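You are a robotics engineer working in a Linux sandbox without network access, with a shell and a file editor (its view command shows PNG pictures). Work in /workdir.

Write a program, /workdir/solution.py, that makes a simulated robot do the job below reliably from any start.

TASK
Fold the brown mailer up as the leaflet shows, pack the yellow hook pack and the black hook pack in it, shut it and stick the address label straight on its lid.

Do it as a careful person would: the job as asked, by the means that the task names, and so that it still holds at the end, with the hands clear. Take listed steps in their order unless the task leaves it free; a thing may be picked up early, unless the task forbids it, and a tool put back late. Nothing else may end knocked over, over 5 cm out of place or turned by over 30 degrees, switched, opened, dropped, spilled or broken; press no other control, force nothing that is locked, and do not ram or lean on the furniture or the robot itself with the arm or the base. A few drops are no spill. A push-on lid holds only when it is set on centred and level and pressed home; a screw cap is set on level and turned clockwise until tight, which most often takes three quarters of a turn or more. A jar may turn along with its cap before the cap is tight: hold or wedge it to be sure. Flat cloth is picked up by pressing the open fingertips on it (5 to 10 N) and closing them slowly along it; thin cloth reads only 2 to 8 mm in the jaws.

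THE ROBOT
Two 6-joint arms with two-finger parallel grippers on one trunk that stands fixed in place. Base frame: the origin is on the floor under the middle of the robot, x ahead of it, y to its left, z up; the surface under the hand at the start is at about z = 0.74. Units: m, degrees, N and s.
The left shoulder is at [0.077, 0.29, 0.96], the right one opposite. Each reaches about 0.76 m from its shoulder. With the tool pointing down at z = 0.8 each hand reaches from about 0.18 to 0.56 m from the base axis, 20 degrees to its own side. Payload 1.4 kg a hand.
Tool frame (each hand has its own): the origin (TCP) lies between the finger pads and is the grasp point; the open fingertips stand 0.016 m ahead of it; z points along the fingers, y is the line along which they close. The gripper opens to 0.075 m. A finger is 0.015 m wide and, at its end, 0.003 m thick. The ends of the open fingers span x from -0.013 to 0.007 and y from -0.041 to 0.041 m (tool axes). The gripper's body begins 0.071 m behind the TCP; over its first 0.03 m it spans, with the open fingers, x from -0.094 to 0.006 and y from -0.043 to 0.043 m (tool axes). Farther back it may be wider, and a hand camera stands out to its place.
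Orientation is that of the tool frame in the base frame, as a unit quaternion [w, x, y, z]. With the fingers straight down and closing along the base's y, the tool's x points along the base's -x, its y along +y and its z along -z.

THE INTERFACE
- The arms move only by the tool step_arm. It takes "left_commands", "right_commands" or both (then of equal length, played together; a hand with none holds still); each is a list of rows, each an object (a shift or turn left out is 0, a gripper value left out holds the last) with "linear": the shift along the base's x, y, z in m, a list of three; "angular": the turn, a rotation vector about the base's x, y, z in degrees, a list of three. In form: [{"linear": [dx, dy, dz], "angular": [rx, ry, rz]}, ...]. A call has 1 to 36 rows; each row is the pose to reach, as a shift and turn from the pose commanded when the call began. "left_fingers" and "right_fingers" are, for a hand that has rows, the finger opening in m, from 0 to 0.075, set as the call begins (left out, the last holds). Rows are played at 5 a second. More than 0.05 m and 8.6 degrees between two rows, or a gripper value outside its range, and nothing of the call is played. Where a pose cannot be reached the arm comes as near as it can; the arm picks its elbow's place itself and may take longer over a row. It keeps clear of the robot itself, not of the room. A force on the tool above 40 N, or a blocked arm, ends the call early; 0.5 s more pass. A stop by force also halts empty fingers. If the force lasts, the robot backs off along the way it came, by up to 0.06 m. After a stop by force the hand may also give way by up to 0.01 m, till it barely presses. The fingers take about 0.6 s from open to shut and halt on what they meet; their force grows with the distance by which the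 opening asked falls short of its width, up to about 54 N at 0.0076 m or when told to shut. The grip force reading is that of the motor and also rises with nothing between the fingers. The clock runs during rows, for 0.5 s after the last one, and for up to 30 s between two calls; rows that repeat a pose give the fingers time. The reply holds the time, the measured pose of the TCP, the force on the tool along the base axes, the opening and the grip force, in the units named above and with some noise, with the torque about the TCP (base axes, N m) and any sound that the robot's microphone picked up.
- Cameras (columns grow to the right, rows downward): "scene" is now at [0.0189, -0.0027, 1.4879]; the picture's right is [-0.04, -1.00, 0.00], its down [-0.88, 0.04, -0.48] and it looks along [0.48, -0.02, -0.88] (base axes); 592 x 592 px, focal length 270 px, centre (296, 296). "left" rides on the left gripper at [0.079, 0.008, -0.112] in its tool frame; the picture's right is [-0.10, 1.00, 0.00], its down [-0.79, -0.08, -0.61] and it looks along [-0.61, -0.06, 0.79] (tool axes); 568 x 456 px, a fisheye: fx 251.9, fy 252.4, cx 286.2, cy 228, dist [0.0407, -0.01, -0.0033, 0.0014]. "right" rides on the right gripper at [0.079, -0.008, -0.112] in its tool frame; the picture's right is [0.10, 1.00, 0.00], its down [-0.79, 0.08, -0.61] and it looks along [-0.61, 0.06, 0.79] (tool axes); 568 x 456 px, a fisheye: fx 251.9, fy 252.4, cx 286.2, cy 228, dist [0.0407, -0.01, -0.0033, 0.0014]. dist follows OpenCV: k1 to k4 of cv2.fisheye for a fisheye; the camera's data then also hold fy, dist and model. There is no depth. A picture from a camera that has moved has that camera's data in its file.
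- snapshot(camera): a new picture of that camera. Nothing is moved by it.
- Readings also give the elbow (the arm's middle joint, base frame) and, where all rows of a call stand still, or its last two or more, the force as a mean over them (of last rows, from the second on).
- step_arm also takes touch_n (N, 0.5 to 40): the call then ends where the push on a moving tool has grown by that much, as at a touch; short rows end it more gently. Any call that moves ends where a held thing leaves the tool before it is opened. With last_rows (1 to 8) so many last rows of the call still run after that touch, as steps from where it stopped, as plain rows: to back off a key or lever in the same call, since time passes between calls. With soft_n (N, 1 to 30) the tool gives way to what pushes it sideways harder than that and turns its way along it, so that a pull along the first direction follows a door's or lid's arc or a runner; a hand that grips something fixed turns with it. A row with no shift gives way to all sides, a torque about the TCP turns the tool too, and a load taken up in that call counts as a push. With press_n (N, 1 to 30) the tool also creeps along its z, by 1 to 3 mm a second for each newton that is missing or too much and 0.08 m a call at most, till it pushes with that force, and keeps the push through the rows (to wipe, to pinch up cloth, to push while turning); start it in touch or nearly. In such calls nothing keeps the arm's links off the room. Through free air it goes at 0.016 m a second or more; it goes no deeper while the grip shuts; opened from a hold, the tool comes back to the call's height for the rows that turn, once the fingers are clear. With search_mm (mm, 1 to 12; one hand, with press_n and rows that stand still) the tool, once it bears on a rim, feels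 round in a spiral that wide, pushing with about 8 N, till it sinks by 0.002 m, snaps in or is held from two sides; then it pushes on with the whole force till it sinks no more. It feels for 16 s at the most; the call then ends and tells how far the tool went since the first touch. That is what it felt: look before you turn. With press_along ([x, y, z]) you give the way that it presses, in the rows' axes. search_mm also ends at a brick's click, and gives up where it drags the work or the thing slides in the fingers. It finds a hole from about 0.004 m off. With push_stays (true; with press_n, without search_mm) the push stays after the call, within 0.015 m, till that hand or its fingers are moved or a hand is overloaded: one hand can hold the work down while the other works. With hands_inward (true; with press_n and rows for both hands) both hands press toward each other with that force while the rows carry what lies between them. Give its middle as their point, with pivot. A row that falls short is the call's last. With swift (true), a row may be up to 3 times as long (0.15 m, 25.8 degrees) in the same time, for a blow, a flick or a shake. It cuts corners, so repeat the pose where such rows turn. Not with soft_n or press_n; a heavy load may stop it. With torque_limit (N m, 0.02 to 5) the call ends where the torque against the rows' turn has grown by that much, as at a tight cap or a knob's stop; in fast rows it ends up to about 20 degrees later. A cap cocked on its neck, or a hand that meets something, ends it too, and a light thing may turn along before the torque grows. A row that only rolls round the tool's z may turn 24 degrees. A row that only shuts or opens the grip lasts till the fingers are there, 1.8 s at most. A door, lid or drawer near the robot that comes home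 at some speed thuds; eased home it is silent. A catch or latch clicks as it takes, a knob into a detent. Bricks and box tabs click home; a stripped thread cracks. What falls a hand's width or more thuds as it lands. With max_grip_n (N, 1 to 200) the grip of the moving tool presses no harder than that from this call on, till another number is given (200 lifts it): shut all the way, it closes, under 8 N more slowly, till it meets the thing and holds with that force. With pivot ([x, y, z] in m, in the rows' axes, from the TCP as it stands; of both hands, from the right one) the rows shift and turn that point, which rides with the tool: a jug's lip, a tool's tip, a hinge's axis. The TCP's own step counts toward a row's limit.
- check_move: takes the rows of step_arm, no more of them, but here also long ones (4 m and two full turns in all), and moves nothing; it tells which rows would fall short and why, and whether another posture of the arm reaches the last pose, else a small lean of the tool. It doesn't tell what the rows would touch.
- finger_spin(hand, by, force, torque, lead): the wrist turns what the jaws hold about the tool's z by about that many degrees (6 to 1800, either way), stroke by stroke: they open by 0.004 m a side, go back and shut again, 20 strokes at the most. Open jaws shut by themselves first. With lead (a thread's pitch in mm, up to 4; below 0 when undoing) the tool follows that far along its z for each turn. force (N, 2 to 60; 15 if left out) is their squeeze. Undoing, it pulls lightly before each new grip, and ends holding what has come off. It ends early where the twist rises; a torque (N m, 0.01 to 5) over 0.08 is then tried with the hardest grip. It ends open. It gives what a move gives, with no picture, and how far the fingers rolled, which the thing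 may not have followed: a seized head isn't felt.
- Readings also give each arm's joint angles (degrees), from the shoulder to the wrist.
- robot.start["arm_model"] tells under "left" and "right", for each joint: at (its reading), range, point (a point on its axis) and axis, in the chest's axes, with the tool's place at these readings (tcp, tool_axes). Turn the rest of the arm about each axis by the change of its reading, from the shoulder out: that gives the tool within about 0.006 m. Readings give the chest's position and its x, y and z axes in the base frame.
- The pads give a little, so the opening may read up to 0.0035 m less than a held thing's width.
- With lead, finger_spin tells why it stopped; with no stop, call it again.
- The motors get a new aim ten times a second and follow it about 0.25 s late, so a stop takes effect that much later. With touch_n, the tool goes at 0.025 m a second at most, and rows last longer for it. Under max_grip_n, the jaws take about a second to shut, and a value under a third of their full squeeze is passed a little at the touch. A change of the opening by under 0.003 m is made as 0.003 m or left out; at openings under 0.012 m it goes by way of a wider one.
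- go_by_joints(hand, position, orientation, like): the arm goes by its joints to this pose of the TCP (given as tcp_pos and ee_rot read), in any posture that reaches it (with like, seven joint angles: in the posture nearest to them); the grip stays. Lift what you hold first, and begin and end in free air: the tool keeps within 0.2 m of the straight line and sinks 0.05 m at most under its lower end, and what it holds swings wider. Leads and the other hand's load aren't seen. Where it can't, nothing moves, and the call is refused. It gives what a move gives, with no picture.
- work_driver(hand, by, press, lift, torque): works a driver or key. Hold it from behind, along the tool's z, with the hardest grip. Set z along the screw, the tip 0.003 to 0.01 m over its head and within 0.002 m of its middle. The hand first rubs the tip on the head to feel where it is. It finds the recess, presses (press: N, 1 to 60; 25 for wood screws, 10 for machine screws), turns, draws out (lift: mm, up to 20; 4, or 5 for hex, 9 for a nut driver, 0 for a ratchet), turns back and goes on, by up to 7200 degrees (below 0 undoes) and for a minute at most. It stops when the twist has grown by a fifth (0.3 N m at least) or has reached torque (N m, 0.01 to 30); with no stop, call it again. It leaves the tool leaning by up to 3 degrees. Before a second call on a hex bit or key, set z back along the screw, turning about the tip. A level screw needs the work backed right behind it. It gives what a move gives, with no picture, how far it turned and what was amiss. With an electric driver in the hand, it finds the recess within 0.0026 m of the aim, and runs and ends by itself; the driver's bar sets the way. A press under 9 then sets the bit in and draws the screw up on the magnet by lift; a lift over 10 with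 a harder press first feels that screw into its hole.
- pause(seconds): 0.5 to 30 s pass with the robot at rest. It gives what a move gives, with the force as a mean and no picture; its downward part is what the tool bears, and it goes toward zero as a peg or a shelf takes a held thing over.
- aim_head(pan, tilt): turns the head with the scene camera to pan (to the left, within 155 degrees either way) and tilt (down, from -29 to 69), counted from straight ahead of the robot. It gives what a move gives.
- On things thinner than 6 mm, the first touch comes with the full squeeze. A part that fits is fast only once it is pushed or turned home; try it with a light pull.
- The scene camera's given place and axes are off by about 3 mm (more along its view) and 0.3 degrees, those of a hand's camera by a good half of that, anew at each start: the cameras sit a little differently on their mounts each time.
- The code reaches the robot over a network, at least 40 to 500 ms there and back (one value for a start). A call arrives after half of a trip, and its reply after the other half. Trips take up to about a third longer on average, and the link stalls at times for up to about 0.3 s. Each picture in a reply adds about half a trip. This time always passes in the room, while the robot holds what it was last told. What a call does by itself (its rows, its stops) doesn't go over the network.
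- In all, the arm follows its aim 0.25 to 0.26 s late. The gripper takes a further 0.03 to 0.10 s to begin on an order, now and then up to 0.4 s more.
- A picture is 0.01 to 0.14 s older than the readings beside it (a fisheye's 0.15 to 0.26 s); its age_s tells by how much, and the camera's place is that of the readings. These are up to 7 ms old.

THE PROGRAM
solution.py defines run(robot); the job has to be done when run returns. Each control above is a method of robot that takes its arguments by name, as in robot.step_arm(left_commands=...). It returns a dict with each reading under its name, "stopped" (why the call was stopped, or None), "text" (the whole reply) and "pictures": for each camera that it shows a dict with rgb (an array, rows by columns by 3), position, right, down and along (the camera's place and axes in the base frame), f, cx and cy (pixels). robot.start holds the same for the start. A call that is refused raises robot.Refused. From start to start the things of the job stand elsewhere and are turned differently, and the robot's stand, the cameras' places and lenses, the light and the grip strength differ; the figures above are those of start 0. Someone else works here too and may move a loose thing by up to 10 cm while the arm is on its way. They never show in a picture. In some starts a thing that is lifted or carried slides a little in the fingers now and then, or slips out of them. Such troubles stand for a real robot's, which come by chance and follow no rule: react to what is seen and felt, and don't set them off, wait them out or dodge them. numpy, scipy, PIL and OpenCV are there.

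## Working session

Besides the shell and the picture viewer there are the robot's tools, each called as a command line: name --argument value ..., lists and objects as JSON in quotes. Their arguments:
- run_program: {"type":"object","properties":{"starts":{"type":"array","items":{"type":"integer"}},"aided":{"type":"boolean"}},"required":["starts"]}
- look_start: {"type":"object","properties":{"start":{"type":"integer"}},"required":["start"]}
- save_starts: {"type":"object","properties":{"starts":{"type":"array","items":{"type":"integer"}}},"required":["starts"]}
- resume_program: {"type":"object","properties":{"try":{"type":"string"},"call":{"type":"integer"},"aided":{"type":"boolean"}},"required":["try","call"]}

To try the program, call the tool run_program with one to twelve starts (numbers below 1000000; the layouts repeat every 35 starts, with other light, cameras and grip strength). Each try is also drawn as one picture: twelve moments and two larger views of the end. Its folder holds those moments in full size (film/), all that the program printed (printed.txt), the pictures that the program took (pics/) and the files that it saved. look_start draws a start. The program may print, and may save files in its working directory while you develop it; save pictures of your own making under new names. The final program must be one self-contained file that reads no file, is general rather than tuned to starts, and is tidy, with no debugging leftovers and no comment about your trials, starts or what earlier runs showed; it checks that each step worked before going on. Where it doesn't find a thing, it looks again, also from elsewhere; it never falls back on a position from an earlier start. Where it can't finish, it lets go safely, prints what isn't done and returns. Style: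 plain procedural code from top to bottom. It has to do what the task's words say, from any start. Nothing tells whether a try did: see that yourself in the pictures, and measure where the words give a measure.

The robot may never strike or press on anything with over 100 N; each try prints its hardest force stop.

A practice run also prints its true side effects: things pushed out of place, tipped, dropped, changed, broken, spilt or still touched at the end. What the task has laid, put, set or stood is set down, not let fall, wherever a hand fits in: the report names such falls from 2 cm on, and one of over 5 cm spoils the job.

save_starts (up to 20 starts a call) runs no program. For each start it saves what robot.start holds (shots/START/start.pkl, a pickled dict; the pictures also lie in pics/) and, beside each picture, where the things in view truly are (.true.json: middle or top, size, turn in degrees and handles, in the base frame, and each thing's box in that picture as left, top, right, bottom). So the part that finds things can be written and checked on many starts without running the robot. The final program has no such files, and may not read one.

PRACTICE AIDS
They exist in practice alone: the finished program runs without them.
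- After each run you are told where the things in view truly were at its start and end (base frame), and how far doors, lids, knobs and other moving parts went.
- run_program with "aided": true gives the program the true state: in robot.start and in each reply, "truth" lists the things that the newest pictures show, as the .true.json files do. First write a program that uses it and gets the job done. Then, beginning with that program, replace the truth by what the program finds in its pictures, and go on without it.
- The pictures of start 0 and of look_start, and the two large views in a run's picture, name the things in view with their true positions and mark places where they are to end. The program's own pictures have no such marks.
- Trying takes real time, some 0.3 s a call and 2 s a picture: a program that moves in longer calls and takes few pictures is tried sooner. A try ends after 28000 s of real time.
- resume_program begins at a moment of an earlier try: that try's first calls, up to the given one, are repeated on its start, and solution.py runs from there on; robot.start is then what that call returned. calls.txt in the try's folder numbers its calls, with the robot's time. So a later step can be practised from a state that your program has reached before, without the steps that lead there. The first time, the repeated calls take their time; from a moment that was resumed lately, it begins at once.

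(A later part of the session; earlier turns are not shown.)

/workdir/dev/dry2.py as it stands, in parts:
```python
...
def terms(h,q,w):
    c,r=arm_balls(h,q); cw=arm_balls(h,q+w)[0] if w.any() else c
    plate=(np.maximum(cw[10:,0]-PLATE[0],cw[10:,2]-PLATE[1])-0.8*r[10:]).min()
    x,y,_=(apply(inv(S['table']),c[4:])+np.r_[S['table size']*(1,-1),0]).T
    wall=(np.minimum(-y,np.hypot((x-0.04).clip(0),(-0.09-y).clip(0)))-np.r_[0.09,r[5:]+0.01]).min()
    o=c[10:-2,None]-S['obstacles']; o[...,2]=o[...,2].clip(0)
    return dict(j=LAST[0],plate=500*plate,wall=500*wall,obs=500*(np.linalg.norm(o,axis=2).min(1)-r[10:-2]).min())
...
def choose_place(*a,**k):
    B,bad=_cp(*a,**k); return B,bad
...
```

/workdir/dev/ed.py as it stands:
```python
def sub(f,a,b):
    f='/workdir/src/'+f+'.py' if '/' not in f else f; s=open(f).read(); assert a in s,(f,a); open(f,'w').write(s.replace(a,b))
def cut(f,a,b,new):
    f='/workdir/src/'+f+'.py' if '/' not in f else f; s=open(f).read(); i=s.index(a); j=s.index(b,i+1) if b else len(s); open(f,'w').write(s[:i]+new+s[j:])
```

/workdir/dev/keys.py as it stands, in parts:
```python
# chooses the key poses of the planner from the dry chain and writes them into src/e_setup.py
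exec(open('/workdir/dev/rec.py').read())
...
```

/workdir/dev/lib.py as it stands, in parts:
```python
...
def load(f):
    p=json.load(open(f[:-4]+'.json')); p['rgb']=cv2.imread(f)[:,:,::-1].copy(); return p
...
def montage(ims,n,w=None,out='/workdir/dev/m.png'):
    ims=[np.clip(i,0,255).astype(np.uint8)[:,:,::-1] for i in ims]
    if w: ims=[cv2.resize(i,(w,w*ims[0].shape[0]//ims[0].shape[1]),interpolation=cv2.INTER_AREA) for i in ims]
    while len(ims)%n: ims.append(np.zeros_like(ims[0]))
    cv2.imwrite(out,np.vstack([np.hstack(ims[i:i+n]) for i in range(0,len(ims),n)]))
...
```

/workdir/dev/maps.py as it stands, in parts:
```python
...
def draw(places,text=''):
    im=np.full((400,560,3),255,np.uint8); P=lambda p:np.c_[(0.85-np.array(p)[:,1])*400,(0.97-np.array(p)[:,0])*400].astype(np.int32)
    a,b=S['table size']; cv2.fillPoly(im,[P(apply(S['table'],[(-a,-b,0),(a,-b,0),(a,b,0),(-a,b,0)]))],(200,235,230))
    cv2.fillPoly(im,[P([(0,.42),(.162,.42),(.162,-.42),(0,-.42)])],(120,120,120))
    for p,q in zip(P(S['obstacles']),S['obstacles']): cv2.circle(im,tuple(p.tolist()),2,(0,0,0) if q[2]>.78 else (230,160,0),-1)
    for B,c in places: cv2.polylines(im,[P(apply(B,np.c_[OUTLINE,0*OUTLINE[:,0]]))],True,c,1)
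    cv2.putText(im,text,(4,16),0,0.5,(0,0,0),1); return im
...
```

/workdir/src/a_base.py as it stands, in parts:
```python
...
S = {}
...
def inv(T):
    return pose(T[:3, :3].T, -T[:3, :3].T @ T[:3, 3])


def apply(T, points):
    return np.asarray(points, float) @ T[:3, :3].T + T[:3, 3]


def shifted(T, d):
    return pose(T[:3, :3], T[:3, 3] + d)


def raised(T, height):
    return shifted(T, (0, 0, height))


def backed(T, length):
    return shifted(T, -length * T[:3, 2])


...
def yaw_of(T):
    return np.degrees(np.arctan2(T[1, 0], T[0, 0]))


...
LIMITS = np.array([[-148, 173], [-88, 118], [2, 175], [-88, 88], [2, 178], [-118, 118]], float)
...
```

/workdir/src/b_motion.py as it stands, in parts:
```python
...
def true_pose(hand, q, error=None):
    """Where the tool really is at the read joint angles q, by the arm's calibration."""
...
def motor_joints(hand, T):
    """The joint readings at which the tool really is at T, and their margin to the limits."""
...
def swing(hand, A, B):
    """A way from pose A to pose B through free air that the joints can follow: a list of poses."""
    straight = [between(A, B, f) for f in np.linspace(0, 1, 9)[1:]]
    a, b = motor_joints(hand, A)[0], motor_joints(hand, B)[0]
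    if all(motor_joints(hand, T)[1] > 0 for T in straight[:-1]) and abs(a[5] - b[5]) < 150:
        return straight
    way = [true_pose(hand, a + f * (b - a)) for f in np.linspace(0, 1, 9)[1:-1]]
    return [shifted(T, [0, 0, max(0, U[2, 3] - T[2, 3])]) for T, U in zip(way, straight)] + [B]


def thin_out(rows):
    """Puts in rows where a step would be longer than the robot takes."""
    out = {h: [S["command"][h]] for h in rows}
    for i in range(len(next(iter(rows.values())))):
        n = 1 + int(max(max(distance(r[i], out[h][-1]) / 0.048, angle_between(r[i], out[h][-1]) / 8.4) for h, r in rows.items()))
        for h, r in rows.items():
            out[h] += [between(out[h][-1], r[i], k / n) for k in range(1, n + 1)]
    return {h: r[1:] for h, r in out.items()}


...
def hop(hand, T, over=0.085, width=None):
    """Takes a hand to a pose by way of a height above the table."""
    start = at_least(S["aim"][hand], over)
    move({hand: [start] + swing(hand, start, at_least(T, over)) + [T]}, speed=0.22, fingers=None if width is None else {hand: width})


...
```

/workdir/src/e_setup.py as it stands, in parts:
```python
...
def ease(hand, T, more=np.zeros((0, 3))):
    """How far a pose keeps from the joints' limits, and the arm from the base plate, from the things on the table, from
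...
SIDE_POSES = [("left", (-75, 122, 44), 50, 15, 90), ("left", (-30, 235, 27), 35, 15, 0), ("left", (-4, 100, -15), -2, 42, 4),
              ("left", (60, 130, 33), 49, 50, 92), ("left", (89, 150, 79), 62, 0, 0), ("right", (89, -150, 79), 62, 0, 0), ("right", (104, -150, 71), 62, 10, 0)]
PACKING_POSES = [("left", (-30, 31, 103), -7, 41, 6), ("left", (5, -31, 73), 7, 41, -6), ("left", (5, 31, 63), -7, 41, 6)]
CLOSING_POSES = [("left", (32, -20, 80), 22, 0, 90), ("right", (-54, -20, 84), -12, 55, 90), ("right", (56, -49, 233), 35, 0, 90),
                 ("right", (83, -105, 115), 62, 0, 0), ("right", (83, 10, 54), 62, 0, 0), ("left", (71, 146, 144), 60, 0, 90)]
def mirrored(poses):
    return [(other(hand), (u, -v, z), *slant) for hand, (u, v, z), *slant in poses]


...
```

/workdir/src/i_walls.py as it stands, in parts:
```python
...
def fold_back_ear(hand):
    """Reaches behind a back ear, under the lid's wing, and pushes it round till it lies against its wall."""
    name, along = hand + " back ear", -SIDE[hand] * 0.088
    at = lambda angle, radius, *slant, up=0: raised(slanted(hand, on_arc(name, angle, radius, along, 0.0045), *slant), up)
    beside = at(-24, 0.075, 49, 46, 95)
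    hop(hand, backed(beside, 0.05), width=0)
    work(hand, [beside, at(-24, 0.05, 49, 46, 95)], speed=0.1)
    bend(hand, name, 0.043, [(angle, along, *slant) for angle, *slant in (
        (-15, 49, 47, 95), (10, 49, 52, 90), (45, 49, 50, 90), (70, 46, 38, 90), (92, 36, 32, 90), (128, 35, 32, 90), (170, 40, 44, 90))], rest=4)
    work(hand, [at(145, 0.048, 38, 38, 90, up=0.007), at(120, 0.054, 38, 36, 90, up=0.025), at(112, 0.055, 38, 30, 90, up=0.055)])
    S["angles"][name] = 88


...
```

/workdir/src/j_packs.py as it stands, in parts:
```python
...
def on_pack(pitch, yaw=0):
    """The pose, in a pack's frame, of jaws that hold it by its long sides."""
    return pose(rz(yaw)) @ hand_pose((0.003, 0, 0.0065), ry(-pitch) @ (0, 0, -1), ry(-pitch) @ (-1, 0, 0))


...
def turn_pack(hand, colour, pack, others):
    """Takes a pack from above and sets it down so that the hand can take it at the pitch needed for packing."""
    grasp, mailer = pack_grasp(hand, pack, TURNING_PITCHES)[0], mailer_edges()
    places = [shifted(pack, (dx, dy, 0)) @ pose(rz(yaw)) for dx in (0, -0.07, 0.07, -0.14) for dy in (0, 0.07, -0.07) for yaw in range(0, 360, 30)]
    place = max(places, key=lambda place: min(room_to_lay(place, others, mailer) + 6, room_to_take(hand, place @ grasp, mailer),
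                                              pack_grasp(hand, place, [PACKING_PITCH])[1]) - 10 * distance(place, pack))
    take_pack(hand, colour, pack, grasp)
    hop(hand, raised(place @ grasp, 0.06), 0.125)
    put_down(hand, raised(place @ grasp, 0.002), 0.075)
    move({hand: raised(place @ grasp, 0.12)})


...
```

```bash
cd /workdir; cat src/k_lid.py src/l_label.py src/m_job.py; cat dev/build.py dev/sum.sh dev/lg.sh
```

```text
# ---------------------------------------------------------------- the lid

def twist_wing(hand):
    """Pinches a wing of the standing lid and turns it forward; the lid leans back a little so that the wing clears the side."""
    name, lid = hand + " wing", S["angles"]["lid"]
    start = S["box"] @ placings()[name]
    grasp = lambda lean: inv(start) @ slanted(hand, on_arc(name, S["angles"][name], 0.018, -SIDE[hand] * 0.185), lean, 0, 90)
    at = lambda lean, back, angle: S["box"] @ placings({"lid": lid - back, name: angle})[name] @ grasp(lean)
    lean = easiest(hand, lambda lean: [backed(start @ grasp(lean), 0.05), at(lean, 10, 25), at(lean, 0, 95)], (42, 50, 35, 58, 28))
    pinch(hand, start @ grasp(lean), 0.05, 0.13, back=0.05)
    work(hand, [at(lean, *way) for way in ((10, 25), (10, 50), (5, 75), (0, 95))], speed=0.08, rest=3)
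    work(hand, [at(lean, 0, 72), at(lean, 0, 50)], speed=0.08)
    work(hand, [at(lean, 0, 50)], fingers={hand: 0.03}, rest=2)
    work(hand, [backed(at(lean, 0, 50), 0.06)])
    S["angles"][name] = 50


def crease_wing(hand):
    """Pushes a wing on round with the front finger and shuts the jaws on wing and lid.
    So sharp a fold springs back to about square."""
    name, along, width = hand + " wing", -SIDE[hand] * 0.18, 0.054
    front = lambda a: slanted(hand, on_arc(name, a, 0.036, along, np.interp(a, (60, 100), (0.0045, 0.0015))), 60, 0, 90, -width / 2)
    hop(hand, backed(front(20), 0.04), 0.13, width)
    work(hand, [front(20)] + [(front(a), spring(name, a) / 0.036 * tangent(name, a)) for a in range(45, 136, 15)], speed=0.07)
    shut = slanted(hand, on_arc(name, 180, 0.032, along, 0.0015), 60, 0, 90)
    work(hand, [shut], fingers={hand: 0}, rest=10)
    thickness = opening(hand)
    work(hand, [shut], fingers={hand: width}, rest=2)
    work(hand, [front(a) for a in (135, 115, 95, 80)] + [backed(front(80), 0.05)], speed=0.1)
    require(0.004 < thickness < 0.012, f"the {hand} wing was not folded")
    S["angles"][name] = 96


def take_hold(hand):
    """Holds the mailer by its front wall, at the place for work on its lid."""
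    step_aside(*HANDS)
    track("lid")
    hold_front_wall(hand, choose_place(CLOSING_POSES)[0])
    track("lid")


def fold_wing(hand):
    take_hold(other(hand))
    if S["angles"][hand + " wing"] < 40:
        twist_wing(hand)
    crease_wing(hand)
    step_aside(hand)
    release(0.04)


def fold_flap():
    """Pinches the tuck flap and bends it forward, leaning the lid back to get further."""
    hand = "right"
    take_hold(other(hand))
    start = S["angles"]["lid"]

    def at(lean, flap, lid):
        point = apply(placings({"lid": lid, "flap": flap})["flap"], (0.2475, 0.02 * SIDE[hand], CARD / 2))
        return slanted(hand, point, lean, flap + lid + S["angles"]["back"] - 90, 90)

    lean = easiest(hand, lambda lean: [backed(at(lean, 0, start), 0.05), at(lean, 100, -28)], (35, 42, 49, 56, 63))
    pinch(hand, at(lean, 0, start), 0.06, 0.22, back=0.05)
    work(hand, [at(lean, flap, -0.28 * flap) for flap in (20, 40, 60, 80, 100)], speed=0.08, rest=6)
    work(hand, [at(lean, 80, -12), at(lean, 58, 8), at(lean, 56, 0)], speed=0.08)
    work(hand, [at(lean, 56, 0)], fingers={hand: 0.04}, rest=2)
    work(hand, [backed(at(lean, 56, 0), 0.06)])
    S["angles"].update(flap=55, lid=0)
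    release(0.04)
    step_aside(*HANDS)
    track("lid", "flap", also=[{"flap": 0}])
    require(S["angles"]["flap"] > 25, "the tuck flap did not stay bent")


def over_ridge(hand, lid, flap, lean):
    """The pose of open jaws whose front fingertip is on the flap and whose rear one is on the lid, or over it;
    and the force that holds both creases at these angles."""
    placed = placings({"lid": lid, "flap": flap})
    point = apply(placed["flap"], (0.2625, 0.01 * SIDE[hand], -0.001))
    depth = apply(inv(crease_frame("lid", lid)), point)[2] + 0.0025
    levers = [np.cross(point - apply(placed[name], PANELS[name][1][:3, 3]), (0, 1, 0))[[0, 2]] for name in ("lid", "flap")]
    u, z = np.linalg.solve(levers, [spring("lid", lid), spring("flap", flap)])
    return slanted(hand, point, lean, max(0, lid - np.degrees(np.arccos(depth / 0.042))), 90, -0.021), along_box((0.9 * u, 0, z))


def tuck_flap(hand, lean):
    """Pushes the flap in with the front finger and leads the lid down with the rear one, till the flap is behind the
    front wall. The mailer backs onto the other hand, whose give tells where it is. Gives the lead that the hand needed."""
    box, stop, lead = S["box"], tool(other(hand)), np.zeros(3)
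    for way in ((0, 0), (15, 58), (26, 67), (31, 78), (33, 90), (35, 100), (38, 110), (43, 116), (49, 118), (54, 118), (58, 118), (62, 118), (66, 116)):
        way = np.maximum(way, (S["angles"]["lid"], S["angles"]["flap"]))
        for _ in range(3):
            T, force = over_ridge(hand, *way, lean)
            move({hand: [(shifted(T, lead), force)]}, speed=0.05)
            S["box"] = shifted(box, along_box((max(0, (apply(tool(other(hand)), TIP) - apply(stop, TIP)) @ box[:3, 0]), 0, 0)))
            off = apply(over_ridge(hand, *way, lean)[0], TIP) - apply(tool(hand), TIP)
            lead = np.clip(lead + 0.6 * off, -0.012, 0.012)
            if np.linalg.norm(off) < 0.0035:
                break
    return lead


def shut_lid():
    lid, flap = S["angles"]["lid"], S["angles"]["flap"]
    on_lid = lambda hand, lid, pitch, lean: slanted(hand, on_arc("lid", lid, 0.076, 0.01 * SIDE[hand], 0.0025), lean, pitch, 90, 0.021)
    behind = lambda hand: behind_lid(hand, 90, 0.052, 0, -0.01)
    hand, lean = max(((h, lean) for lean in (25, 35, 45) for h in HANDS), key=lambda way: min(
        8, ease(way[0], raised(over_ridge(way[0], lid, flap, way[1])[0], 0.03)), ease(way[0], on_lid(way[0], 90, -8, way[1])),
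        ease(other(way[0]), behind(other(way[0])))))
    holder = other(hand)
    stop, clear = shifted(behind(holder), along_box((-0.004, 0, 0))), shifted(behind(holder), along_box((0.02, 0, 0)))
    go(holder, backed(clear, 0.13), 0)
    move({holder: [clear, stop]}, speed=0.08, rest=2)
    track()
    hop(hand, raised(over_ridge(hand, lid, flap, lean)[0], 0.02), 0.2, 0.042)
    lead = tuck_flap(hand, lean)
    move({hand: [(shifted(on_lid(hand, a, pitch, lean), share * lead), along_box((2.5 * share, 0, -1.5)))
                 for a, pitch, share in ((69, 36, 1), (73, 28, 0.6), (78, 12, 0), (84, 0, 0), (88, -8, 0))]}, speed=0.05)
    home = on_lid(hand, 90, -8, lean)
    move({hand: [(home, (0, 0, -7))], holder: clear}, speed=0.05, rest=3)
    move({hand: [home, raised(home, 0.008)]}, speed=0.08)
    grip({hand: 0.075})
    move({hand: raised(home, 0.09), holder: backed(clear, 0.08)}, speed=0.08)
    S["angles"].update(lid=90, flap=90)
    step_aside(*HANDS)
    track("lid", "flap", also=[{"lid": 50, "flap": 50}], cameras=HANDS)
    require(S["angles"]["lid"] > 76, "the lid did not stay shut")


# ---------------------------------------------------------------- the label

LABEL_PLACE = pose(p=(0, -0.02, 0.063))


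def on_label(hand, label, tilt, yaw, depth=0.013):
    """The pose of jaws that hold the label's free end by its faces, pointing down by tilt."""
    R = ry(tilt) @ rz(yaw)
    return label @ hand_pose((depth - 0.0425, 0, 0), R @ (1, 0, 0), R @ (0, SIDE[hand], 0))


def laid(hand, slope, yaw):
    """The pose of the jaws when the label's far end lies in its place and the label rises from there at this slope."""
    free, a = 0.072, np.radians(slope)
    return on_label(hand, S["box"] @ shifted(LABEL_PLACE, (free * (1 - np.cos(a)), 0, free * np.sin(a))), 25 + 0.6 * max(0, 24 - slope), yaw)


def stick_label():
    """Peels the label off its feeder, lays it on the lid far end first, and dabs it down with the other hand."""
    hand, helper = "right", "left"
    label = seek("label", find_label, hand)
    track()
    tilt, yaw = max(((t, y) for t in (25, 35, 45) for y in range(-30, 31, 5)), key=lambda way: min(
        10, ease(hand, on_label(hand, label, *way)), ease(hand, raised(backed(on_label(hand, label, *way), 0.04), 0.06)),
        ease(hand, laid(hand, 8, way[1])), ease(hand, laid(hand, 31, way[1]))) - 0.05 * (way[0] + abs(way[1])))
    go(hand, raised(backed(on_label(hand, label, tilt, yaw), 0.03), 0.06), 0.024)
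    seen, agreement = fit_label(look(hand), label, 2)
    require(agreement > 0.6 and distance(seen, label) < 0.02, "the label is no longer where it was")
    take = on_label(hand, seen, tilt, yaw)
    move({hand: [backed(take, 0.035), take]}, speed=0.06)
    settle(hand)
    grip({hand: 0})
    move({hand: [shifted(take, seen[:3, :3] @ d) for d in ((-0.005, 0, 0.01), (-0.01, 0, 0.025), (-0.02, 0, 0.05), (-0.03, 0, 0.085))]}, speed=0.04)
    over = raised(laid(hand, 31, yaw), 0.015)
    hop(hand, over, 0.16)
    settle(hand)
    usual = shifted(S["box"] @ LABEL_PLACE, along_box((0.0425, 0, 0.015))) @ pose(ry(31)) @ pose(p=(-0.0425, 0, 0))
    moved = lambda x: nudged(S["box"], x) @ inv(S["box"])
    x, agreement = fit_solids([look("scene")], white_vote, usual[:3, 3], 0.09, lambda x: [apply(moved(x) @ usual, LABEL)], vec(4, 4, 3))
    require(agreement > 0.5, "the label is not in the fingers")
    lay = lambda slope: inv(moved(x)) @ laid(hand, slope, yaw)
    move({hand: raised(lay(31), 0.012)}, speed=0.03)
    settle(hand)
    move({hand: [lay(slope) for slope in (31, 24, 16, 8)]}, speed=0.03)
    dab = lambda u: slanted(helper, (u, LABEL_PLACE[1, 3], 0.065), 22, 0, 90)
    press = lambda u: move({helper: [raised(dab(u), 0.008), dab(u), (dab(u), (0, 0, -5))]}, speed=0.06, rest=2)
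    lift = lambda u: move({helper: [dab(u), raised(dab(u), 0.008)]}, speed=0.06)
    hop(helper, raised(dab(0.032), 0.015), 0.13, 0)
    press(0.032)
    lift(0.032)
    press(0.016)
    opened = raised(lay(8), 0.003)
    move({hand: opened}, fingers={hand: 0.012}, rest=2)
    move({hand: shifted(opened, along_box((-0.025, 0, 0.008)))}, speed=0.03)
    move({hand: shifted(opened, along_box((-0.025, SIDE[hand] * 0.14, 0.06)))})
    lift(0.016)
    for u in (0, -0.012, -0.024, -0.036):
        press(u)
        lift(u)
    step_aside(*HANDS)


# ---------------------------------------------------------------- the job

def keep_trying(step, *args):
    """Does a step; where it fails, clears the hands, finds the mailer again and starts the step anew."""
    for attempt in range(4):
        try:
            if attempt:
                clear_hands()
            if attempt and step is not survey:
                find_mailer()
            return step(*args)
        except (Failed, S["robot"].Refused) as trouble:
            print(f"Setback: {trouble}.")
    raise Failed


def clear_hands():
    """Sets down a pack that is carried, lets go of the mailer and takes both hands up. An arm that meets something
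    on the way swings inward first."""
    S.pop("hold", None)
    for hand in HANDS:
        shoulder = pose(p=(0.06, SIDE[hand] * 0.3, 0))
        for inward in (0, 5, 10):
            try:
                if hand == "left" and "carried" in S and opening(hand) > 0.04:
                    hop(hand, raised(S["carried"], 0.004), 0.1)
                S.pop("carried", None)
                move({hand: S["aim"][hand]})
                grip({hand: min(0.075, opening(hand) + 0.02)}, max_grip_n=200)
                clear = backed(S["aim"][hand], 0.05)
                if not inward and clear[2, 3] < TABLE + 0.3 and ease(hand, clear) > min(0, ease(hand, S["aim"][hand])) - 3:
                    move({hand: clear})
                move({hand: shoulder @ pose(rz(-SIDE[hand] * inward)) @ inv(shoulder) @ at_least(S["aim"][hand], 0.1)})
                park(hand)
                break
            except (Failed, S["robot"].Refused) as trouble:
                print(f"While clearing the {hand} hand: {trouble}.")


def fold_front_wall():
    if S["angles"]["front"] < 10:
        make_ready()
        lift_front_wall(S["ear hand"])
    if S["angles"]["front"] < 42:
        raise_front_wall(S["ear hand"])


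def fold_back_wall():
    fold_front_wall()
    if S["angles"]["back"] < 32:
        lift_lid(choose_place(LID_POSES + TAKING_POSES, 0.28)[0])
    raise_back_wall()


def run(robot):
    steps = [("survey the table", survey), ("fold the front wall", fold_front_wall), ("fold the back wall", fold_back_wall),
             ("fold the left side", fold_side, "left"), ("fold the right side", fold_side, "right"), ("press the sides home", press_sides),
             ("pack the yellow hook pack", put_in_pack, "yellow"), ("pack the black hook pack", put_in_pack, "black"),
             ("fold the left wing", fold_wing, "left"), ("fold the right wing", fold_wing, "right"), ("fold the tuck flap", fold_flap),
             ("shut the lid", shut_lid), ("stick the label on", stick_label)]
    begin(robot)
    try:
        while steps:
            keep_trying(*steps[0][1:])
            steps.pop(0)
    except Failed:
        print(f"Giving up. Not done: {', '.join(step[0] for step in steps)}.")
    clear_hands()
import sys,glob,pickle,base64,zlib
# build.py [final] [ck=FILE] [until=STAGE] [tries=N] [x=dev/extra.py]
o=dict(a.split('=') if '=' in a else (a,1) for a in sys.argv[1:])
src=''.join(open(f).read() for f in sorted(glob.glob('/workdir/src/[a-y]_*.py')))
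if 'final' not in o:
    st=''
    if 'ck' in o:
        f,=glob.glob(o['ck']); raw=open(f,'rb').read()
        if '/st_' in f: raw=pickle.dumps((int(f[-7:-4]),o['from'],pickle.loads(raw)))
        st=base64.b64encode(zlib.compress(raw)).decode(); print('resume at call',*pickle.loads(raw)[:2])
    src+=open('/workdir/dev/harness.py').read()+f"\n_STATE={st!r}\n_UNTIL={o.get('until')!r}\n_FROM={o.get('from')!r}\n_TRIES={int(o.get('tries',9))}\n"+(open(o['x']).read() if 'x' in o else '')
open('/workdir/solution.py','w').write(src); compile(src,'s','exec')
#!/bin/bash
# sum.sh RUN : stages, failures and stops of all starts of a run
for d in /workdir/runs/$1_start*; do echo "== $(basename $d) $(tail -1 $d/log.txt | cut -c7-140)"; grep "^=====\|^FAILED\|!!.*\(stopped\|reach\|thud\|slid\)" $d/log.txt | grep -v "held thing" | awk '/^=====/{s=$2;next}{print "  ["s"] "$0}' | sed 's/[LR](.*| //; s/, approached as far as the arm can//; s/; the commanded.*//' | cut -c1-${2:-190} | head -${3:-8}; done
#!/bin/bash
# lg.sh RUN FROM [N] [WIDTH] : log lines from the first match of FROM; the second hand is dropped where it only holds
sed -n "/$2/,\$p" /workdir/runs/$1/log.txt | grep -v "PIC\|calibrate_arm\|park\|step_aside\|let_go" | sed 's/fold_[a-z_]*>//; s/; the commanded pose.*//' | python3 -c "
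import sys,re
last={}
for l in sys.stdin:
    m=re.findall(r' ([LR])(\([^)]*\))(d\([^)]*\)F\([^)]*\)w[\d.]+)',l)
    for h,a,r in m:
        if len(m)==2 and h in last and max(abs(x-y) for x,y in zip(eval(a),last[h]))<2 and '!!' not in l: l=l.replace(' '+h+a+r,'')
        last[h]=eval(a)
    print(l.rstrip())
" | head -${3:-40} | cut -c1-${4:-210}
```

```bash
cd /workdir; cat dev/maps.py; cat dev/harness.py; cat > /tmp/e.py <<'E'
exec(open('dev/ed.py').read())
sub('src/i_walls.py','hop(hand, backed(beside, 0.05), width=0)','hop(hand, backed(beside, 0.025), width=0)')
sub('src/e_setup.py','("left", (60, 130, 33), 49, 50, 92), ','("left", (60, 130, 33), 49, 50, 92), ("left", (80, 170, 42), 49, 46, 95),\n              ')
sub('src/j_packs.py','raised(place @ grasp, 0.06), 0.125)','raised(place @ grasp, 0.06), 0.095)')
cut('src/b_motion.py','    if all(motor_joints(hand, T)[1] > 0 for T in straight[:-1])','def thin_out','''    by_joints = [true_pose(hand, a + f * (b - a)) for f in np.linspace(0, 1, 9)[1:-1]]
    by_joints = [shifted(T, [0, 0, max(0, U[2, 3] - T[2, 3])]) for T, U in zip(by_joints, straight)] + [B]
    followed = all(motor_joints(hand, T)[1] > 0 for T in straight[:-1]) and abs(a[5] - b[5]) < 150
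    return max((straight, by_joints), key=lambda way: min(0, *(ease(hand, T) for T in way))) if followed else by_joints


''')
E
python3 /tmp/e.py; grep -n "def swing" -A 14 src/b_motion.py; cat dev/ed.py
```

```text
exec(open('/workdir/dev/lib.py').read())
def surveyed(run):
    S.clear(); S.update(pickle.load(open(glob.glob(f'/workdir/runs/{run}/ck_*fold_front_wall.pkl')[0],'rb'))[2])
def draw(places,text=''):
    im=np.full((400,560,3),255,np.uint8); P=lambda p:np.c_[(0.85-np.array(p)[:,1])*400,(0.97-np.array(p)[:,0])*400].astype(np.int32)
    a,b=S['table size']; cv2.fillPoly(im,[P(apply(S['table'],[(-a,-b,0),(a,-b,0),(a,b,0),(-a,b,0)]))],(200,235,230))
    cv2.fillPoly(im,[P([(0,.42),(.162,.42),(.162,-.42),(0,-.42)])],(120,120,120))
    for p,q in zip(P(S['obstacles']),S['obstacles']): cv2.circle(im,tuple(p.tolist()),2,(0,0,0) if q[2]>.78 else (230,160,0),-1)
    for B,c in places: cv2.polylines(im,[P(apply(B,np.c_[OUTLINE,0*OUTLINE[:,0]]))],True,c,1)
    cv2.putText(im,text,(4,16),0,0.5,(0,0,0),1); return im
def worst(P,B):
    S['box']=B; return min((round(float(ease(h,slanted(h,vec(*tp)/1000,*sl)))),h[0],tp) for h,tp,*sl in P)
if __name__=='__main__':
    ims=[]
    for run in sys.argv[1:]:
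        surveyed(run); B0=S['box']; pl=[(B0,(160,160,160))]; o=run
        hand=min(HANDS,key=lambda h:lifting_place(h)[1]+0.05*SIDE[h]); FP=(FRONT_POSES if hand=='right' else mirrored(FRONT_POSES))+TAKING_POSES
        for name,P,f,c in (('F'+hand[0],FP,lambda:lifting_place(hand),(255,0,0)),('lid',LID_POSES+TAKING_POSES,lambda:choose_place(LID_POSES+TAKING_POSES,.28),(0,160,0)),('bk',BACK_POSES+TAKING_POSES,lambda:choose_place(BACK_POSES+TAKING_POSES,.23),(0,0,255)),('L',SIDE_POSES,lambda:choose_place(SIDE_POSES),None),('R',mirrored(SIDE_POSES)+PACKING_POSES,lambda:choose_place(mirrored(SIDE_POSES)+PACKING_POSES),None),('C',CLOSING_POSES,lambda:choose_place(CLOSING_POSES),None)):
            B,bad=f(); o+=f'\n  {name} ({B[0,3]*100:.0f},{B[1,3]*100:.0f},{yaw_of(B):.0f}) bad {bad:.1f} {worst(P,B)}'
            if c: pl.append((B,c))
        print(o.replace('\n  ',' | ')); ims.append(draw(pl,run))
    montage(ims,3)


import pickle as _pk, base64 as _b64, zlib as _zl, traceback as _tb, time as _time
np.set_printoptions(precision=1, suppress=True, linewidth=200)
_LOG = open('log.txt', 'w')
def log(*a): print(*a, file=_LOG, flush=True)
SHORT = {'front wall': 'F', 'back wall': 'B', 'lid': 'Lid', 'tuck flap': 'T', 'left front ear': 'lfe', 'right front ear': 'rfe', 'left back ear': 'lbe', 'right back ear': 'rbe',
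         'left outer wall': 'lo', 'left wall top': 'lt', 'left inner wall': 'li', 'right outer wall': 'ro', 'right wall top': 'rt', 'right inner wall': 'ri', 'left lid wing': 'lw', 'right lid wing': 'rw'}
LONG={'F':'front','B':'back','Lid':'lid','T':'flap',**{a[0]+k:f'{a} {n}' for a in HANDS for k,n in dict(fe='front ear',be='back ear',o='outer',t='top',i='inner',w='wing').items()}}
def truth():
    d = {'packs': []}
    for t in S['robot'].last or []:
        if t['name'] == 'brown mailer': d['box'] = t
        elif t['name'][13:] in SHORT: d[SHORT[t['name'][13:]]] = t['now']
        elif t['name'] == 'address label': d['label'] = t
        elif t['name'] == 'hook pack': d['packs'].append(t)
    return d
def true_box():
    b = truth().get('box'); return b and on_table(b['centre'][0], b['centre'][1], b['yaw'] + 90)
def angles_text():
    d = truth(); return ' '.join(f"{k}={d[k]:.0f}" for k in SHORT.values() if k in d and abs(d[k]) > 0.6)
def box_text():
    B = true_box()
    if B is None or 'box' not in S: return ''
    E = inv(S['box']) @ B
    return 'box%+.0f,%+.0f,%+.0f' % (E[0, 3] * 1000, E[1, 3] * 1000, yaw_of(E)) + (' t%s' % truth()['box']['tilt'] if truth()['box']['tilt'] else '')
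def stack():
    skip = ('g', 'play', 'move', 'work', 'run', 'keep_trying', '<module>', 'stack', 'wrapped', '_run', '<listcomp>', '<lambda>', 'look')
    fr = [f for f in _tb.extract_stack() if f.filename == stack.__code__.co_filename and f.name not in skip]
    return '>'.join(f.name for f in fr[-2:])
class _Count:
    def __init__(s, r, n): s._r = r; s.n = n; s.start = r.start; s.Refused = r.Refused; s.last = r.start.get('truth'); s.t = 0; s.was = {}
    def __getattr__(s, k):
        f = getattr(s._r, k)
        def g(*a, **kw):
            out = f(*a, **kw); s.n += 1
            s.last = out.get('truth'); s.t = out.get('time', s.t)
            line = f'{s.n} {stack()}'
            if k == 'snapshot':
                line += ' PIC ' + kw['camera']; _pk.dump(_state(), open(f'st_{s.n:03d}.pkl', 'wb'))
            elif k == 'step_arm' and 'box' in S:
                old = S['reply']; S['reply'] = out
                for h in HANDS:
                    if h + '_commands' in kw:
                        tip, aim = apply(inv(S['box']) @ tool(h), TIP) * 1000, apply(inv(S['box']) @ S['aim'][h], TIP) * 1000
                        F = S['box'][:3, :3].T @ out[h + '_ft_force']
                        line += ' %s(%.0f,%.0f,%.0f)' % (h[0].upper(), *aim) + 'd(%.0f,%.0f,%.0f)' % tuple(tip - aim) + 'F(%.0f,%.0f,%.0f)' % tuple(F) + 'w%.1f' % (out[h + '_gripper_width'] * 1000)
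                S['reply'] = old
                d = truth(); ch = [f"{k}={d[k]:.0f}" for k in SHORT.values() if k in d and abs(d[k] - s.was.get(k, 0)) > 2]
                s.was.update({c.split('=')[0]: float(c.split('=')[1]) for c in ch})
                line += ' | ' + ' '.join(ch) + ' ' + box_text()
            extra = [l for l in out.get('text', '').split('\n') if any(w in l for w in ('stopped', 'reach', 'leant', 'sound', 'click', 'heard', 'clear', 'left the', 'thud', 'slid'))]
            if extra and k != 'check_move': line += ' !! ' + ' | '.join(extra)[:200]
            log(line)
            return out
        return g
def _state():
    d = {k: v for k, v in S.items() if k != 'robot'}
    d['reply'] = {k: v for k, v in d['reply'].items() if k != 'pictures'}
    d['_truth'] = S['robot'].last
    return d
def checkpoint(name):
    _pk.dump((S['robot'].n, name, _state()), open(f"ck_{S['robot'].n:03d}_{name}.pkl", 'wb'))
_begin, _keep, _track = begin, keep_trying, track
_SKIP = []
def begin(robot):
    if _STATE:
        n, name, d = _pk.loads(_zl.decompress(_b64.b64decode(_STATE))); S.update(d); S['robot'] = _Count(robot, n); _SKIP.append(name); S['robot'].last = d['_truth']
    else: _begin(_Count(robot, 0))
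class _Stop(BaseException): pass
def keep_trying(step, *args):
    name = '_'.join((step.__name__,) + args)
    if _SKIP and name != (_FROM or _SKIP[0]): return
    _SKIP.clear()
    if name == _UNTIL: checkpoint(name); raise _Stop
    checkpoint(name); log('=====', name, 't=%.0f' % S['robot'].t, angles_text())
    def wrapped(*a):
        try: return step(*a)
        except Exception as e:
            log('FAILED', repr(e), angles_text()); print(f"[{S['robot'].n}] {name}", angles_text()); wrapped.n += 1
            if wrapped.n >= _TRIES or not isinstance(e, (Failed, S['robot'].Refused)): print(repr(e) if isinstance(e, Failed) else _tb.format_exc()[-700:]); look('scene'); raise _Stop
            raise
    wrapped.n = 0
    return _keep(survey if step is survey else wrapped, *args)
def track(*names, **kw):
    out = _track(*names, **kw); d = truth()
    log('   track %.2f' % out, box_text(), *['%s %.0f/%.0f' % (n, S['angles'][n], d.get([k for k in LONG if LONG[k] == n][0], -999)) for n in names], 'at', S['box'][:2, 3] * 1000, '%.0f' % yaw_of(S['box']))
    return out
_run = run
def run(robot):
    try: _run(robot)
    except _Stop: pass
    log('===== end t=%.0f cpu=%.0f' % (S['robot'].t, _time.process_time()), angles_text()); print('calls', S['robot'].n, 't=%.0f' % S['robot'].t, angles_text())
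147:def swing(hand, A, B):
148-    """A way from pose A to pose B through free air that the joints can follow: a list of poses."""
149-    straight = [between(A, B, f) for f in np.linspace(0, 1, 9)[1:]]
150-    a, b = motor_joints(hand, A)[0], motor_joints(hand, B)[0]
151-    by_joints = [true_pose(hand, a + f * (b - a)) for f in np.linspace(0, 1, 9)[1:-1]]
152-    by_joints = [shifted(T, [0, 0, max(0, U[2, 3] - T[2, 3])]) for T, U in zip(by_joints, straight)] + [B]
153-    followed = all(motor_joints(hand, T)[1] > 0 for T in straight[:-1]) and abs(a[5] - b[5]) < 150
154-    return max((straight, by_joints), key=lambda way: min(0, *(ease(hand, T) for T in way))) if followed else by_joints
155-
156-
157-def thin_out(rows):
158-    """Puts in rows where a step would be longer than the robot takes."""
159-    out = {h: [S["command"][h]] for h in rows}
160-    for i in range(len(next(iter(rows.values())))):
161-        n = 1 + int(max(max(distance(r[i], out[h][-1]) / 0.048, angle_between(r[i], out[h][-1]) / 8.4) for h, r in rows.items()))
def sub(f,a,b):
    f='/workdir/src/'+f+'.py' if '/' not in f else f; s=open(f).read(); assert a in s,(f,a); open(f,'w').write(s.replace(a,b))
def cut(f,a,b,new):
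    f='/workdir/src/'+f+'.py' if '/' not in f else f; s=open(f).read(); i=s.index(a); j=s.index(b,i+1) if b else len(s); open(f,'w').write(s[:i]+new+s[j:])
```

```bash
cd /workdir; cat > /tmp/e.py <<'E'
exec(open('dev/ed.py').read())
sub('src/b_motion.py','''    return max((straight, by_joints), key=lambda way: min(0, *(ease(hand, T) for T in way))) if followed else by_joints
''','''    room = lambda way: min(ease(hand, T) for T in way)
    return straight if followed and (room(straight) > -2 or room(straight) > room(by_joints) - 2) else by_joints
''')
E
python3 /tmp/e.py; export OMP_NUM_THREADS=1 OPENBLAS_NUM_THREADS=1; LIM=-3 python3 dev/dry2.py 0 1 2 7 9 12 13 15 16 19 21 22 23 28
cat > dev/maps2.py <<'E'
exec(open('/workdir/dev/maps.py').read().split("if __name__")[0])
SYN=pickle.load(open('/workdir/dev/syn.pkl','rb')); ims=[]
for s in map(int,sys.argv[1:]):
    S.clear(); S.update(pickle.loads(pickle.dumps(SYN[s][0])))
    pl=[(S['box'],(160,160,160)),(choose_place(mirrored(SIDE_POSES)+PACKING_POSES)[0],(255,0,0)),(choose_place(CLOSING_POSES)[0],(0,0,255))]
    ims.append(draw(pl,str(s)))
montage(ims,3)
E
python3 dev/maps2.py 15 19 21 22 27 33
```

```text
0 r d(35,-3,10)(38,-2,0)(39,-1,6)(45,3,1)(40,1,-3)
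1 l d(44,-6,2)(43,-5,-1)(41,-9,-6)(41,-1,-3)turn(42,-2,-4)
2 l d(40,5,-1)(38,4,-4)(35,-8,-12)(35,-5,-3)(40,6,-1)
7 l d(39,-2,-1)(39,1,-0)(33,-3,-11)(36,5,3)turn(40,4,-1)
9 r d(43,2,-3)(39,1,-5)(38,2,4)(38,5,-5)turndraw(40,2,-3)
    -20 wall l pack_yellow:seek>park (-17, 309, 228)
12 r d(41,8,0)(38,5,0)(42,7,5)(41,12,6)turndrawturn(40,3,-2)
    -3 wall l pack_yellow:take_pack>go (10, 309, 201)
13 r d(37,10,10)(38,5,-3)(39,8,9)(38,3,-6)(40,6,1)
15 r dd(36,29,6)(37,20,6)(41,16,8)(39,17,10)FAILED a pack is out of reach(40,17,4)
    -14 j r front_wall:fold_front_wall>raise_front_wall (-54, -27, 51)
    -12 j r side_left:right_back_wall>leave_lid (88, -58, 79)
    -4 j l wing_left:crease_wing>hop (75, 147, 144)
    -4 j l back_wall:raise_back_wall>leave_lid (83, 149, 81)
16 r d(35,11,11)(39,6,1)(35,-7,-12)(35,17,9)turn(40,6,1)
19 r ddd(35,11,11)(38,5,-2)(33,-9,-15)(36,11,-2)FAILED a pack is out of reach(40,5,-1)
21 l d(36,-6,-3)(36,-6,-2)(32,-16,-17)(36,-8,-4)(40,3,-1)
22 r d(41,18,1)(38,8,-1)(33,-4,-16)(34,20,10)(34,8,7)
    -12 j l pack_black:put_in_pack>carry_in (350, 213, 96)
    -10 plate r stick_label:one>stick_label (-53, -20, 84)
23 l d(36,8,-2)(36,7,2)(34,-8,-14)(34,16,5)turn(34,8,7)
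    -10 plate r stick_label:one>stick_label (-53, -20, 84)
28 r d(35,-1,10)(36,-1,-4)(39,-0,6)(35,4,12)(40,1,-3)
    -3 wall l pack_yellow:put_in_pack>carry_in (-29, 187, 102)
```

View /workdir/dev/m.png

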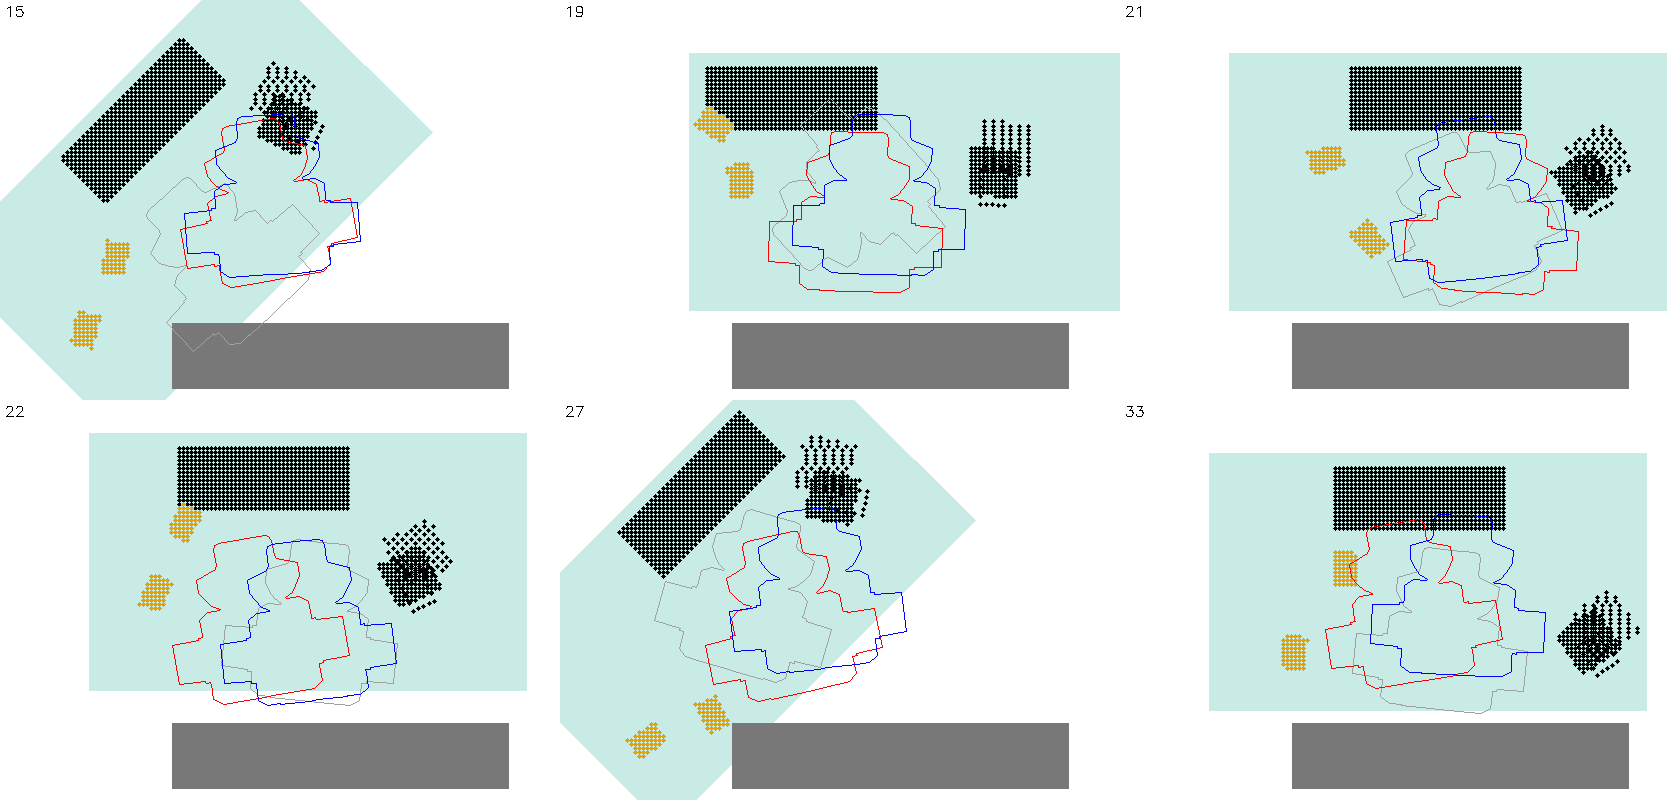

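```bash
cd /workdir; cat > dev/t_pk3.py <<'E'
exec(open('/workdir/dev/dry2.py').read().split("if __name__")[0])
for s in map(int,sys.argv[1:]):
    d,packs,lab=SYN[s]; S.clear(); S.update(pickle.loads(pickle.dumps(d)))
    print(s,'table',S['table'][:2,3],yaw_of(S['table']))
    for p in packs:
        print(' pack',p[:2,3].round(2),round(yaw_of(p)),'in table',apply(inv(S['table']),p[:3,3])[:2].round(2))
        for pitch in (0,15,30,41,-15):
            o=''
            for yaw in (0,180):
                q,m=motor_joints('left',p@on_pack(pitch,yaw)); o+='  '+' '.join('%s%.0f'%(k[0],v) for k,v in terms('left',q,np.zeros(6)).items())+' q1=%.0f q6=%.0f'%(q[0],q[5])
            print('   ',pitch,o)
print(LIMITS.T)
E
python3 dev/t_pk3.py 15 27 19; ls shots/15/pics shots/27/pics; python3 - <<'E'
from PIL import Image
ims=[Image.open(f'/workdir/shots/{s}/pics/000_scene.png') for s in (15,27,19)]
m=Image.new('RGB',(592*3,592))
for i,im in enumerate(ims): m.paste(im,(592*i,0))
m.save('/workdir/dev/m.png')
E
```

```text
15 table [0.5 0.4] 45.0
 pack [0.3 0.6] -3 in table [0.  0.2]
    0   j48 p33 w90 o15 q1=-39 q6=-42  j-9 p34 w65 o15 q1=-50 q6=127
    15   j64 p18 w75 o19 q1=-44 q6=-46  j-16 p48 w79 o12 q1=-44 q6=134
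    30   j52 p6 w64 o19 q1=-50 q6=-49  j-24 p57 w96 o-0 q1=-39 q6=142
    41   j45 p0 w57 o9 q1=-55 q6=-50  j-30 p64 w109 o-4 q1=-36 q6=148
    -15   j30 p51 w107 o7 q1=-35 q6=-37  j-3 p17 w55 o11 q1=-57 q6=121
 pack [0.1 0.6] -13 in table [-0.1  0.4]
    0   j37 p-22 w13 o15 q1=-68 q6=-81  j35 p-47 w2 o15 q1=-84 q6=83
    15   j29 p-25 w0 o19 q1=-76 q6=-89  j27 p-42 w21 o19 q1=-76 q6=91
    30   j20 p-33 w-10 o19 q1=-84 q6=-98  j17 p-33 w30 o17 q1=-68 q6=101
    41   j12 p-44 w-16 o17 q1=-89 q6=-106  j9 p-27 w36 o3 q1=-62 q6=109
    -15   j45 p-19 w28 o11 q1=-60 q6=-73  j42 p-53 w-21 o11 q1=-91 q6=76
27 table [0.5 0.4] 45.0
 pack [0.2 0.5] 26 in table [-0.2  0.3]
    0   j36 p-9 w65 o15 q1=-48 q6=-22  j-27 p-29 w57 o15 q1=-61 q6=145
    15   j21 p-18 w60 o19 q1=-54 q6=-27  j-35 p-22 w62 o19 q1=-54 q6=153
    30   j8 p-31 w57 o19 q1=-61 q6=-32  j-42 p-14 w64 o19 q1=-48 q6=160
    41   j-0 p-44 w53 o17 q1=-69 q6=-35  j-47 p-8 w70 o17 q1=-46 q6=165
    -15   j50 p0 w70 o11 q1=-45 q6=-18  j-16 p-36 w48 o11 q1=-73 q6=134
 pack [0.1 0.6] -55 in table [-0.1  0.4]
    0   j-10 p-36 w5 o15 q1=-73 q6=-128  j53 p-47 w-5 o15 q1=-85 q6=40
    15   j-18 p-38 w-10 o19 q1=-80 q6=-136  j54 p-42 w17 o19 q1=-80 q6=44
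    30   j-26 p-40 w-22 o19 q1=-85 q6=-144  j42 p-40 w27 o17 q1=-73 q6=48
    41   j-33 p-44 w-28 o17 q1=-88 q6=-151  j35 p-40 w33 o3 q1=-68 q6=49
    -15   j-4 p-34 w22 o11 q1=-66 q6=-122  j36 p-53 w-31 o11 q1=-89 q6=35
19 table [ 0.5 -0. ] 0.0
 pack [0.5 0.4] -172 in table [0.  0.4]
    0   j-58 p131 w3 o15 q1=-12 q6=176  j17 p130 w16 o13 q1=-12 q6=-4
    15   j-58 p145 w11 o5 q1=-12 q6=176  j54 p115 w6 o19 q1=-12 q6=-4
    30   j-59 p144 w21 o-4 q1=-12 q6=177  j71 p103 w3 o19 q1=-12 q6=-4
    41   j-65 p129 w21 o8 q1=-11 q6=177  j58 p98 w3 o17 q1=-13 q6=-4
    -15   j-57 p107 w3 o11 q1=-13 q6=175  j-50 p124 w21 o6 q1=-11 q6=-3
 pack [0.7 0.5] 56 in table [0.1 0.5]
    0   j-120 p157 w-4 o12 q1=-18 q6=38  j-54 p187 w-14 o5 q1=-12 q6=-136
    15   j-72 p173 w-2 o-2 q1=-15 q6=40  j-99 p170 w-19 o13 q1=-15 q6=-140
    30   j-29 p190 w-0 o-11 q1=-12 q6=40  j-150 p153 w-18 o15 q1=-18 q6=-146
    41   j13 p191 w3 o-13 q1=-10 q6=38  j-189 p139 w-14 o15 q1=-20 q6=-151
    -15   j-171 p144 w-13 o8 q1=-20 q6=35  j-16 p198 w-4 o-11 q1=-9 q6=-134
[[-148.  -88.    2.  -88.    2. -118.]
 [ 173.  118.  175.   88.  178.  118.]]
shots/15/pics:
000_left.json
000_left.png
000_left.true.json
000_right.json
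000_right.png
000_right.true.json
000_scene.json
000_scene.png
000_scene.true.json

shots/27/pics:
000_left.json
000_left.png
000_left.true.json
000_right.json
000_right.png
000_right.true.json
000_scene.json
000_scene.png
000_scene.true.json
```

View /workdir/dev/m.png

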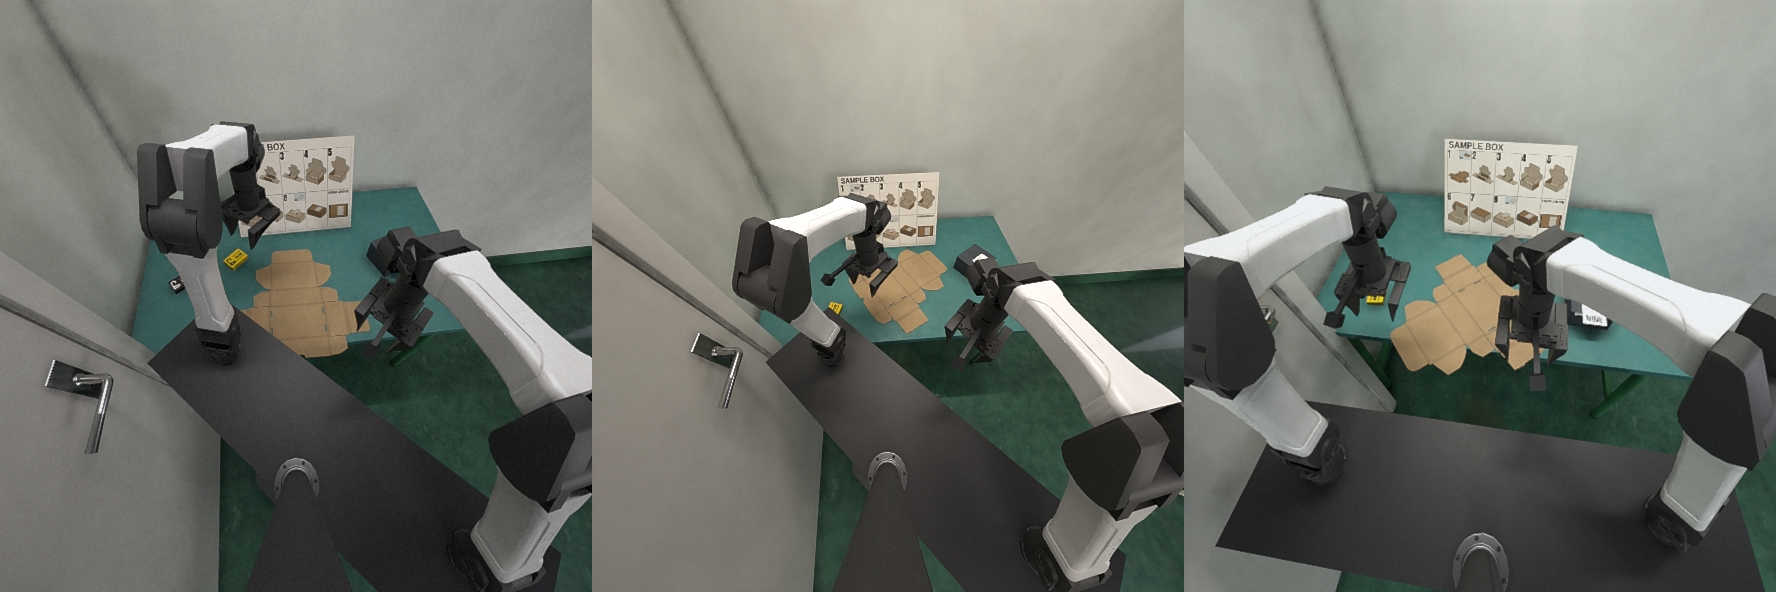

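```bash
cd /workdir; grep -n "PLATE" src/*; python3 - <<'E'
import json,numpy as np
for s,pts in ((15,[(150,358),(210,301)]),(27,[(766-592,357),(822-592,303)]),(19,[(1217-1184,546),(1290-1184,402)])):
    c=json.load(open(f'/workdir/shots/{s}/pics/000_scene.json'))
    for u,v in pts:
        d=np.array(c['along'])+(u-c['cx'])/c['f']*np.array(c['right'])+(v-c['cy'])/c['f']*np.array(c['down']); p=np.array(c['position']); print(s,(p+d*(0.856-p[2])/d[2]).round(3))
E
```

```text
src/b_motion.py:7:PLATE = (0.162, 0.856)
src/c_camera.py:93:    plate = plan_view(look("scene"), pose(p=(0, 0, PLATE[1])), np.linspace(0.06, 0.14, 9), np.linspace(-0.2, 0.2, 41))
src/e_setup.py:10:    plate = np.maximum(centres[10:, 0] - PLATE[0], centres[10:, 2] - PLATE[1]) - 0.8 * radii[10:]
src/e_setup.py:111:    S["obstacles"] = points[points[:, 0] > PLATE[0] + 0.05]
15 [-0.062  0.438  0.856]
15 [0.138 0.439 0.856]
27 [-0.071  0.446  0.856]
27 [0.156 0.463 0.856]
19 [-0.082  0.433  0.856]
19 [0.154 0.431 0.856]
```

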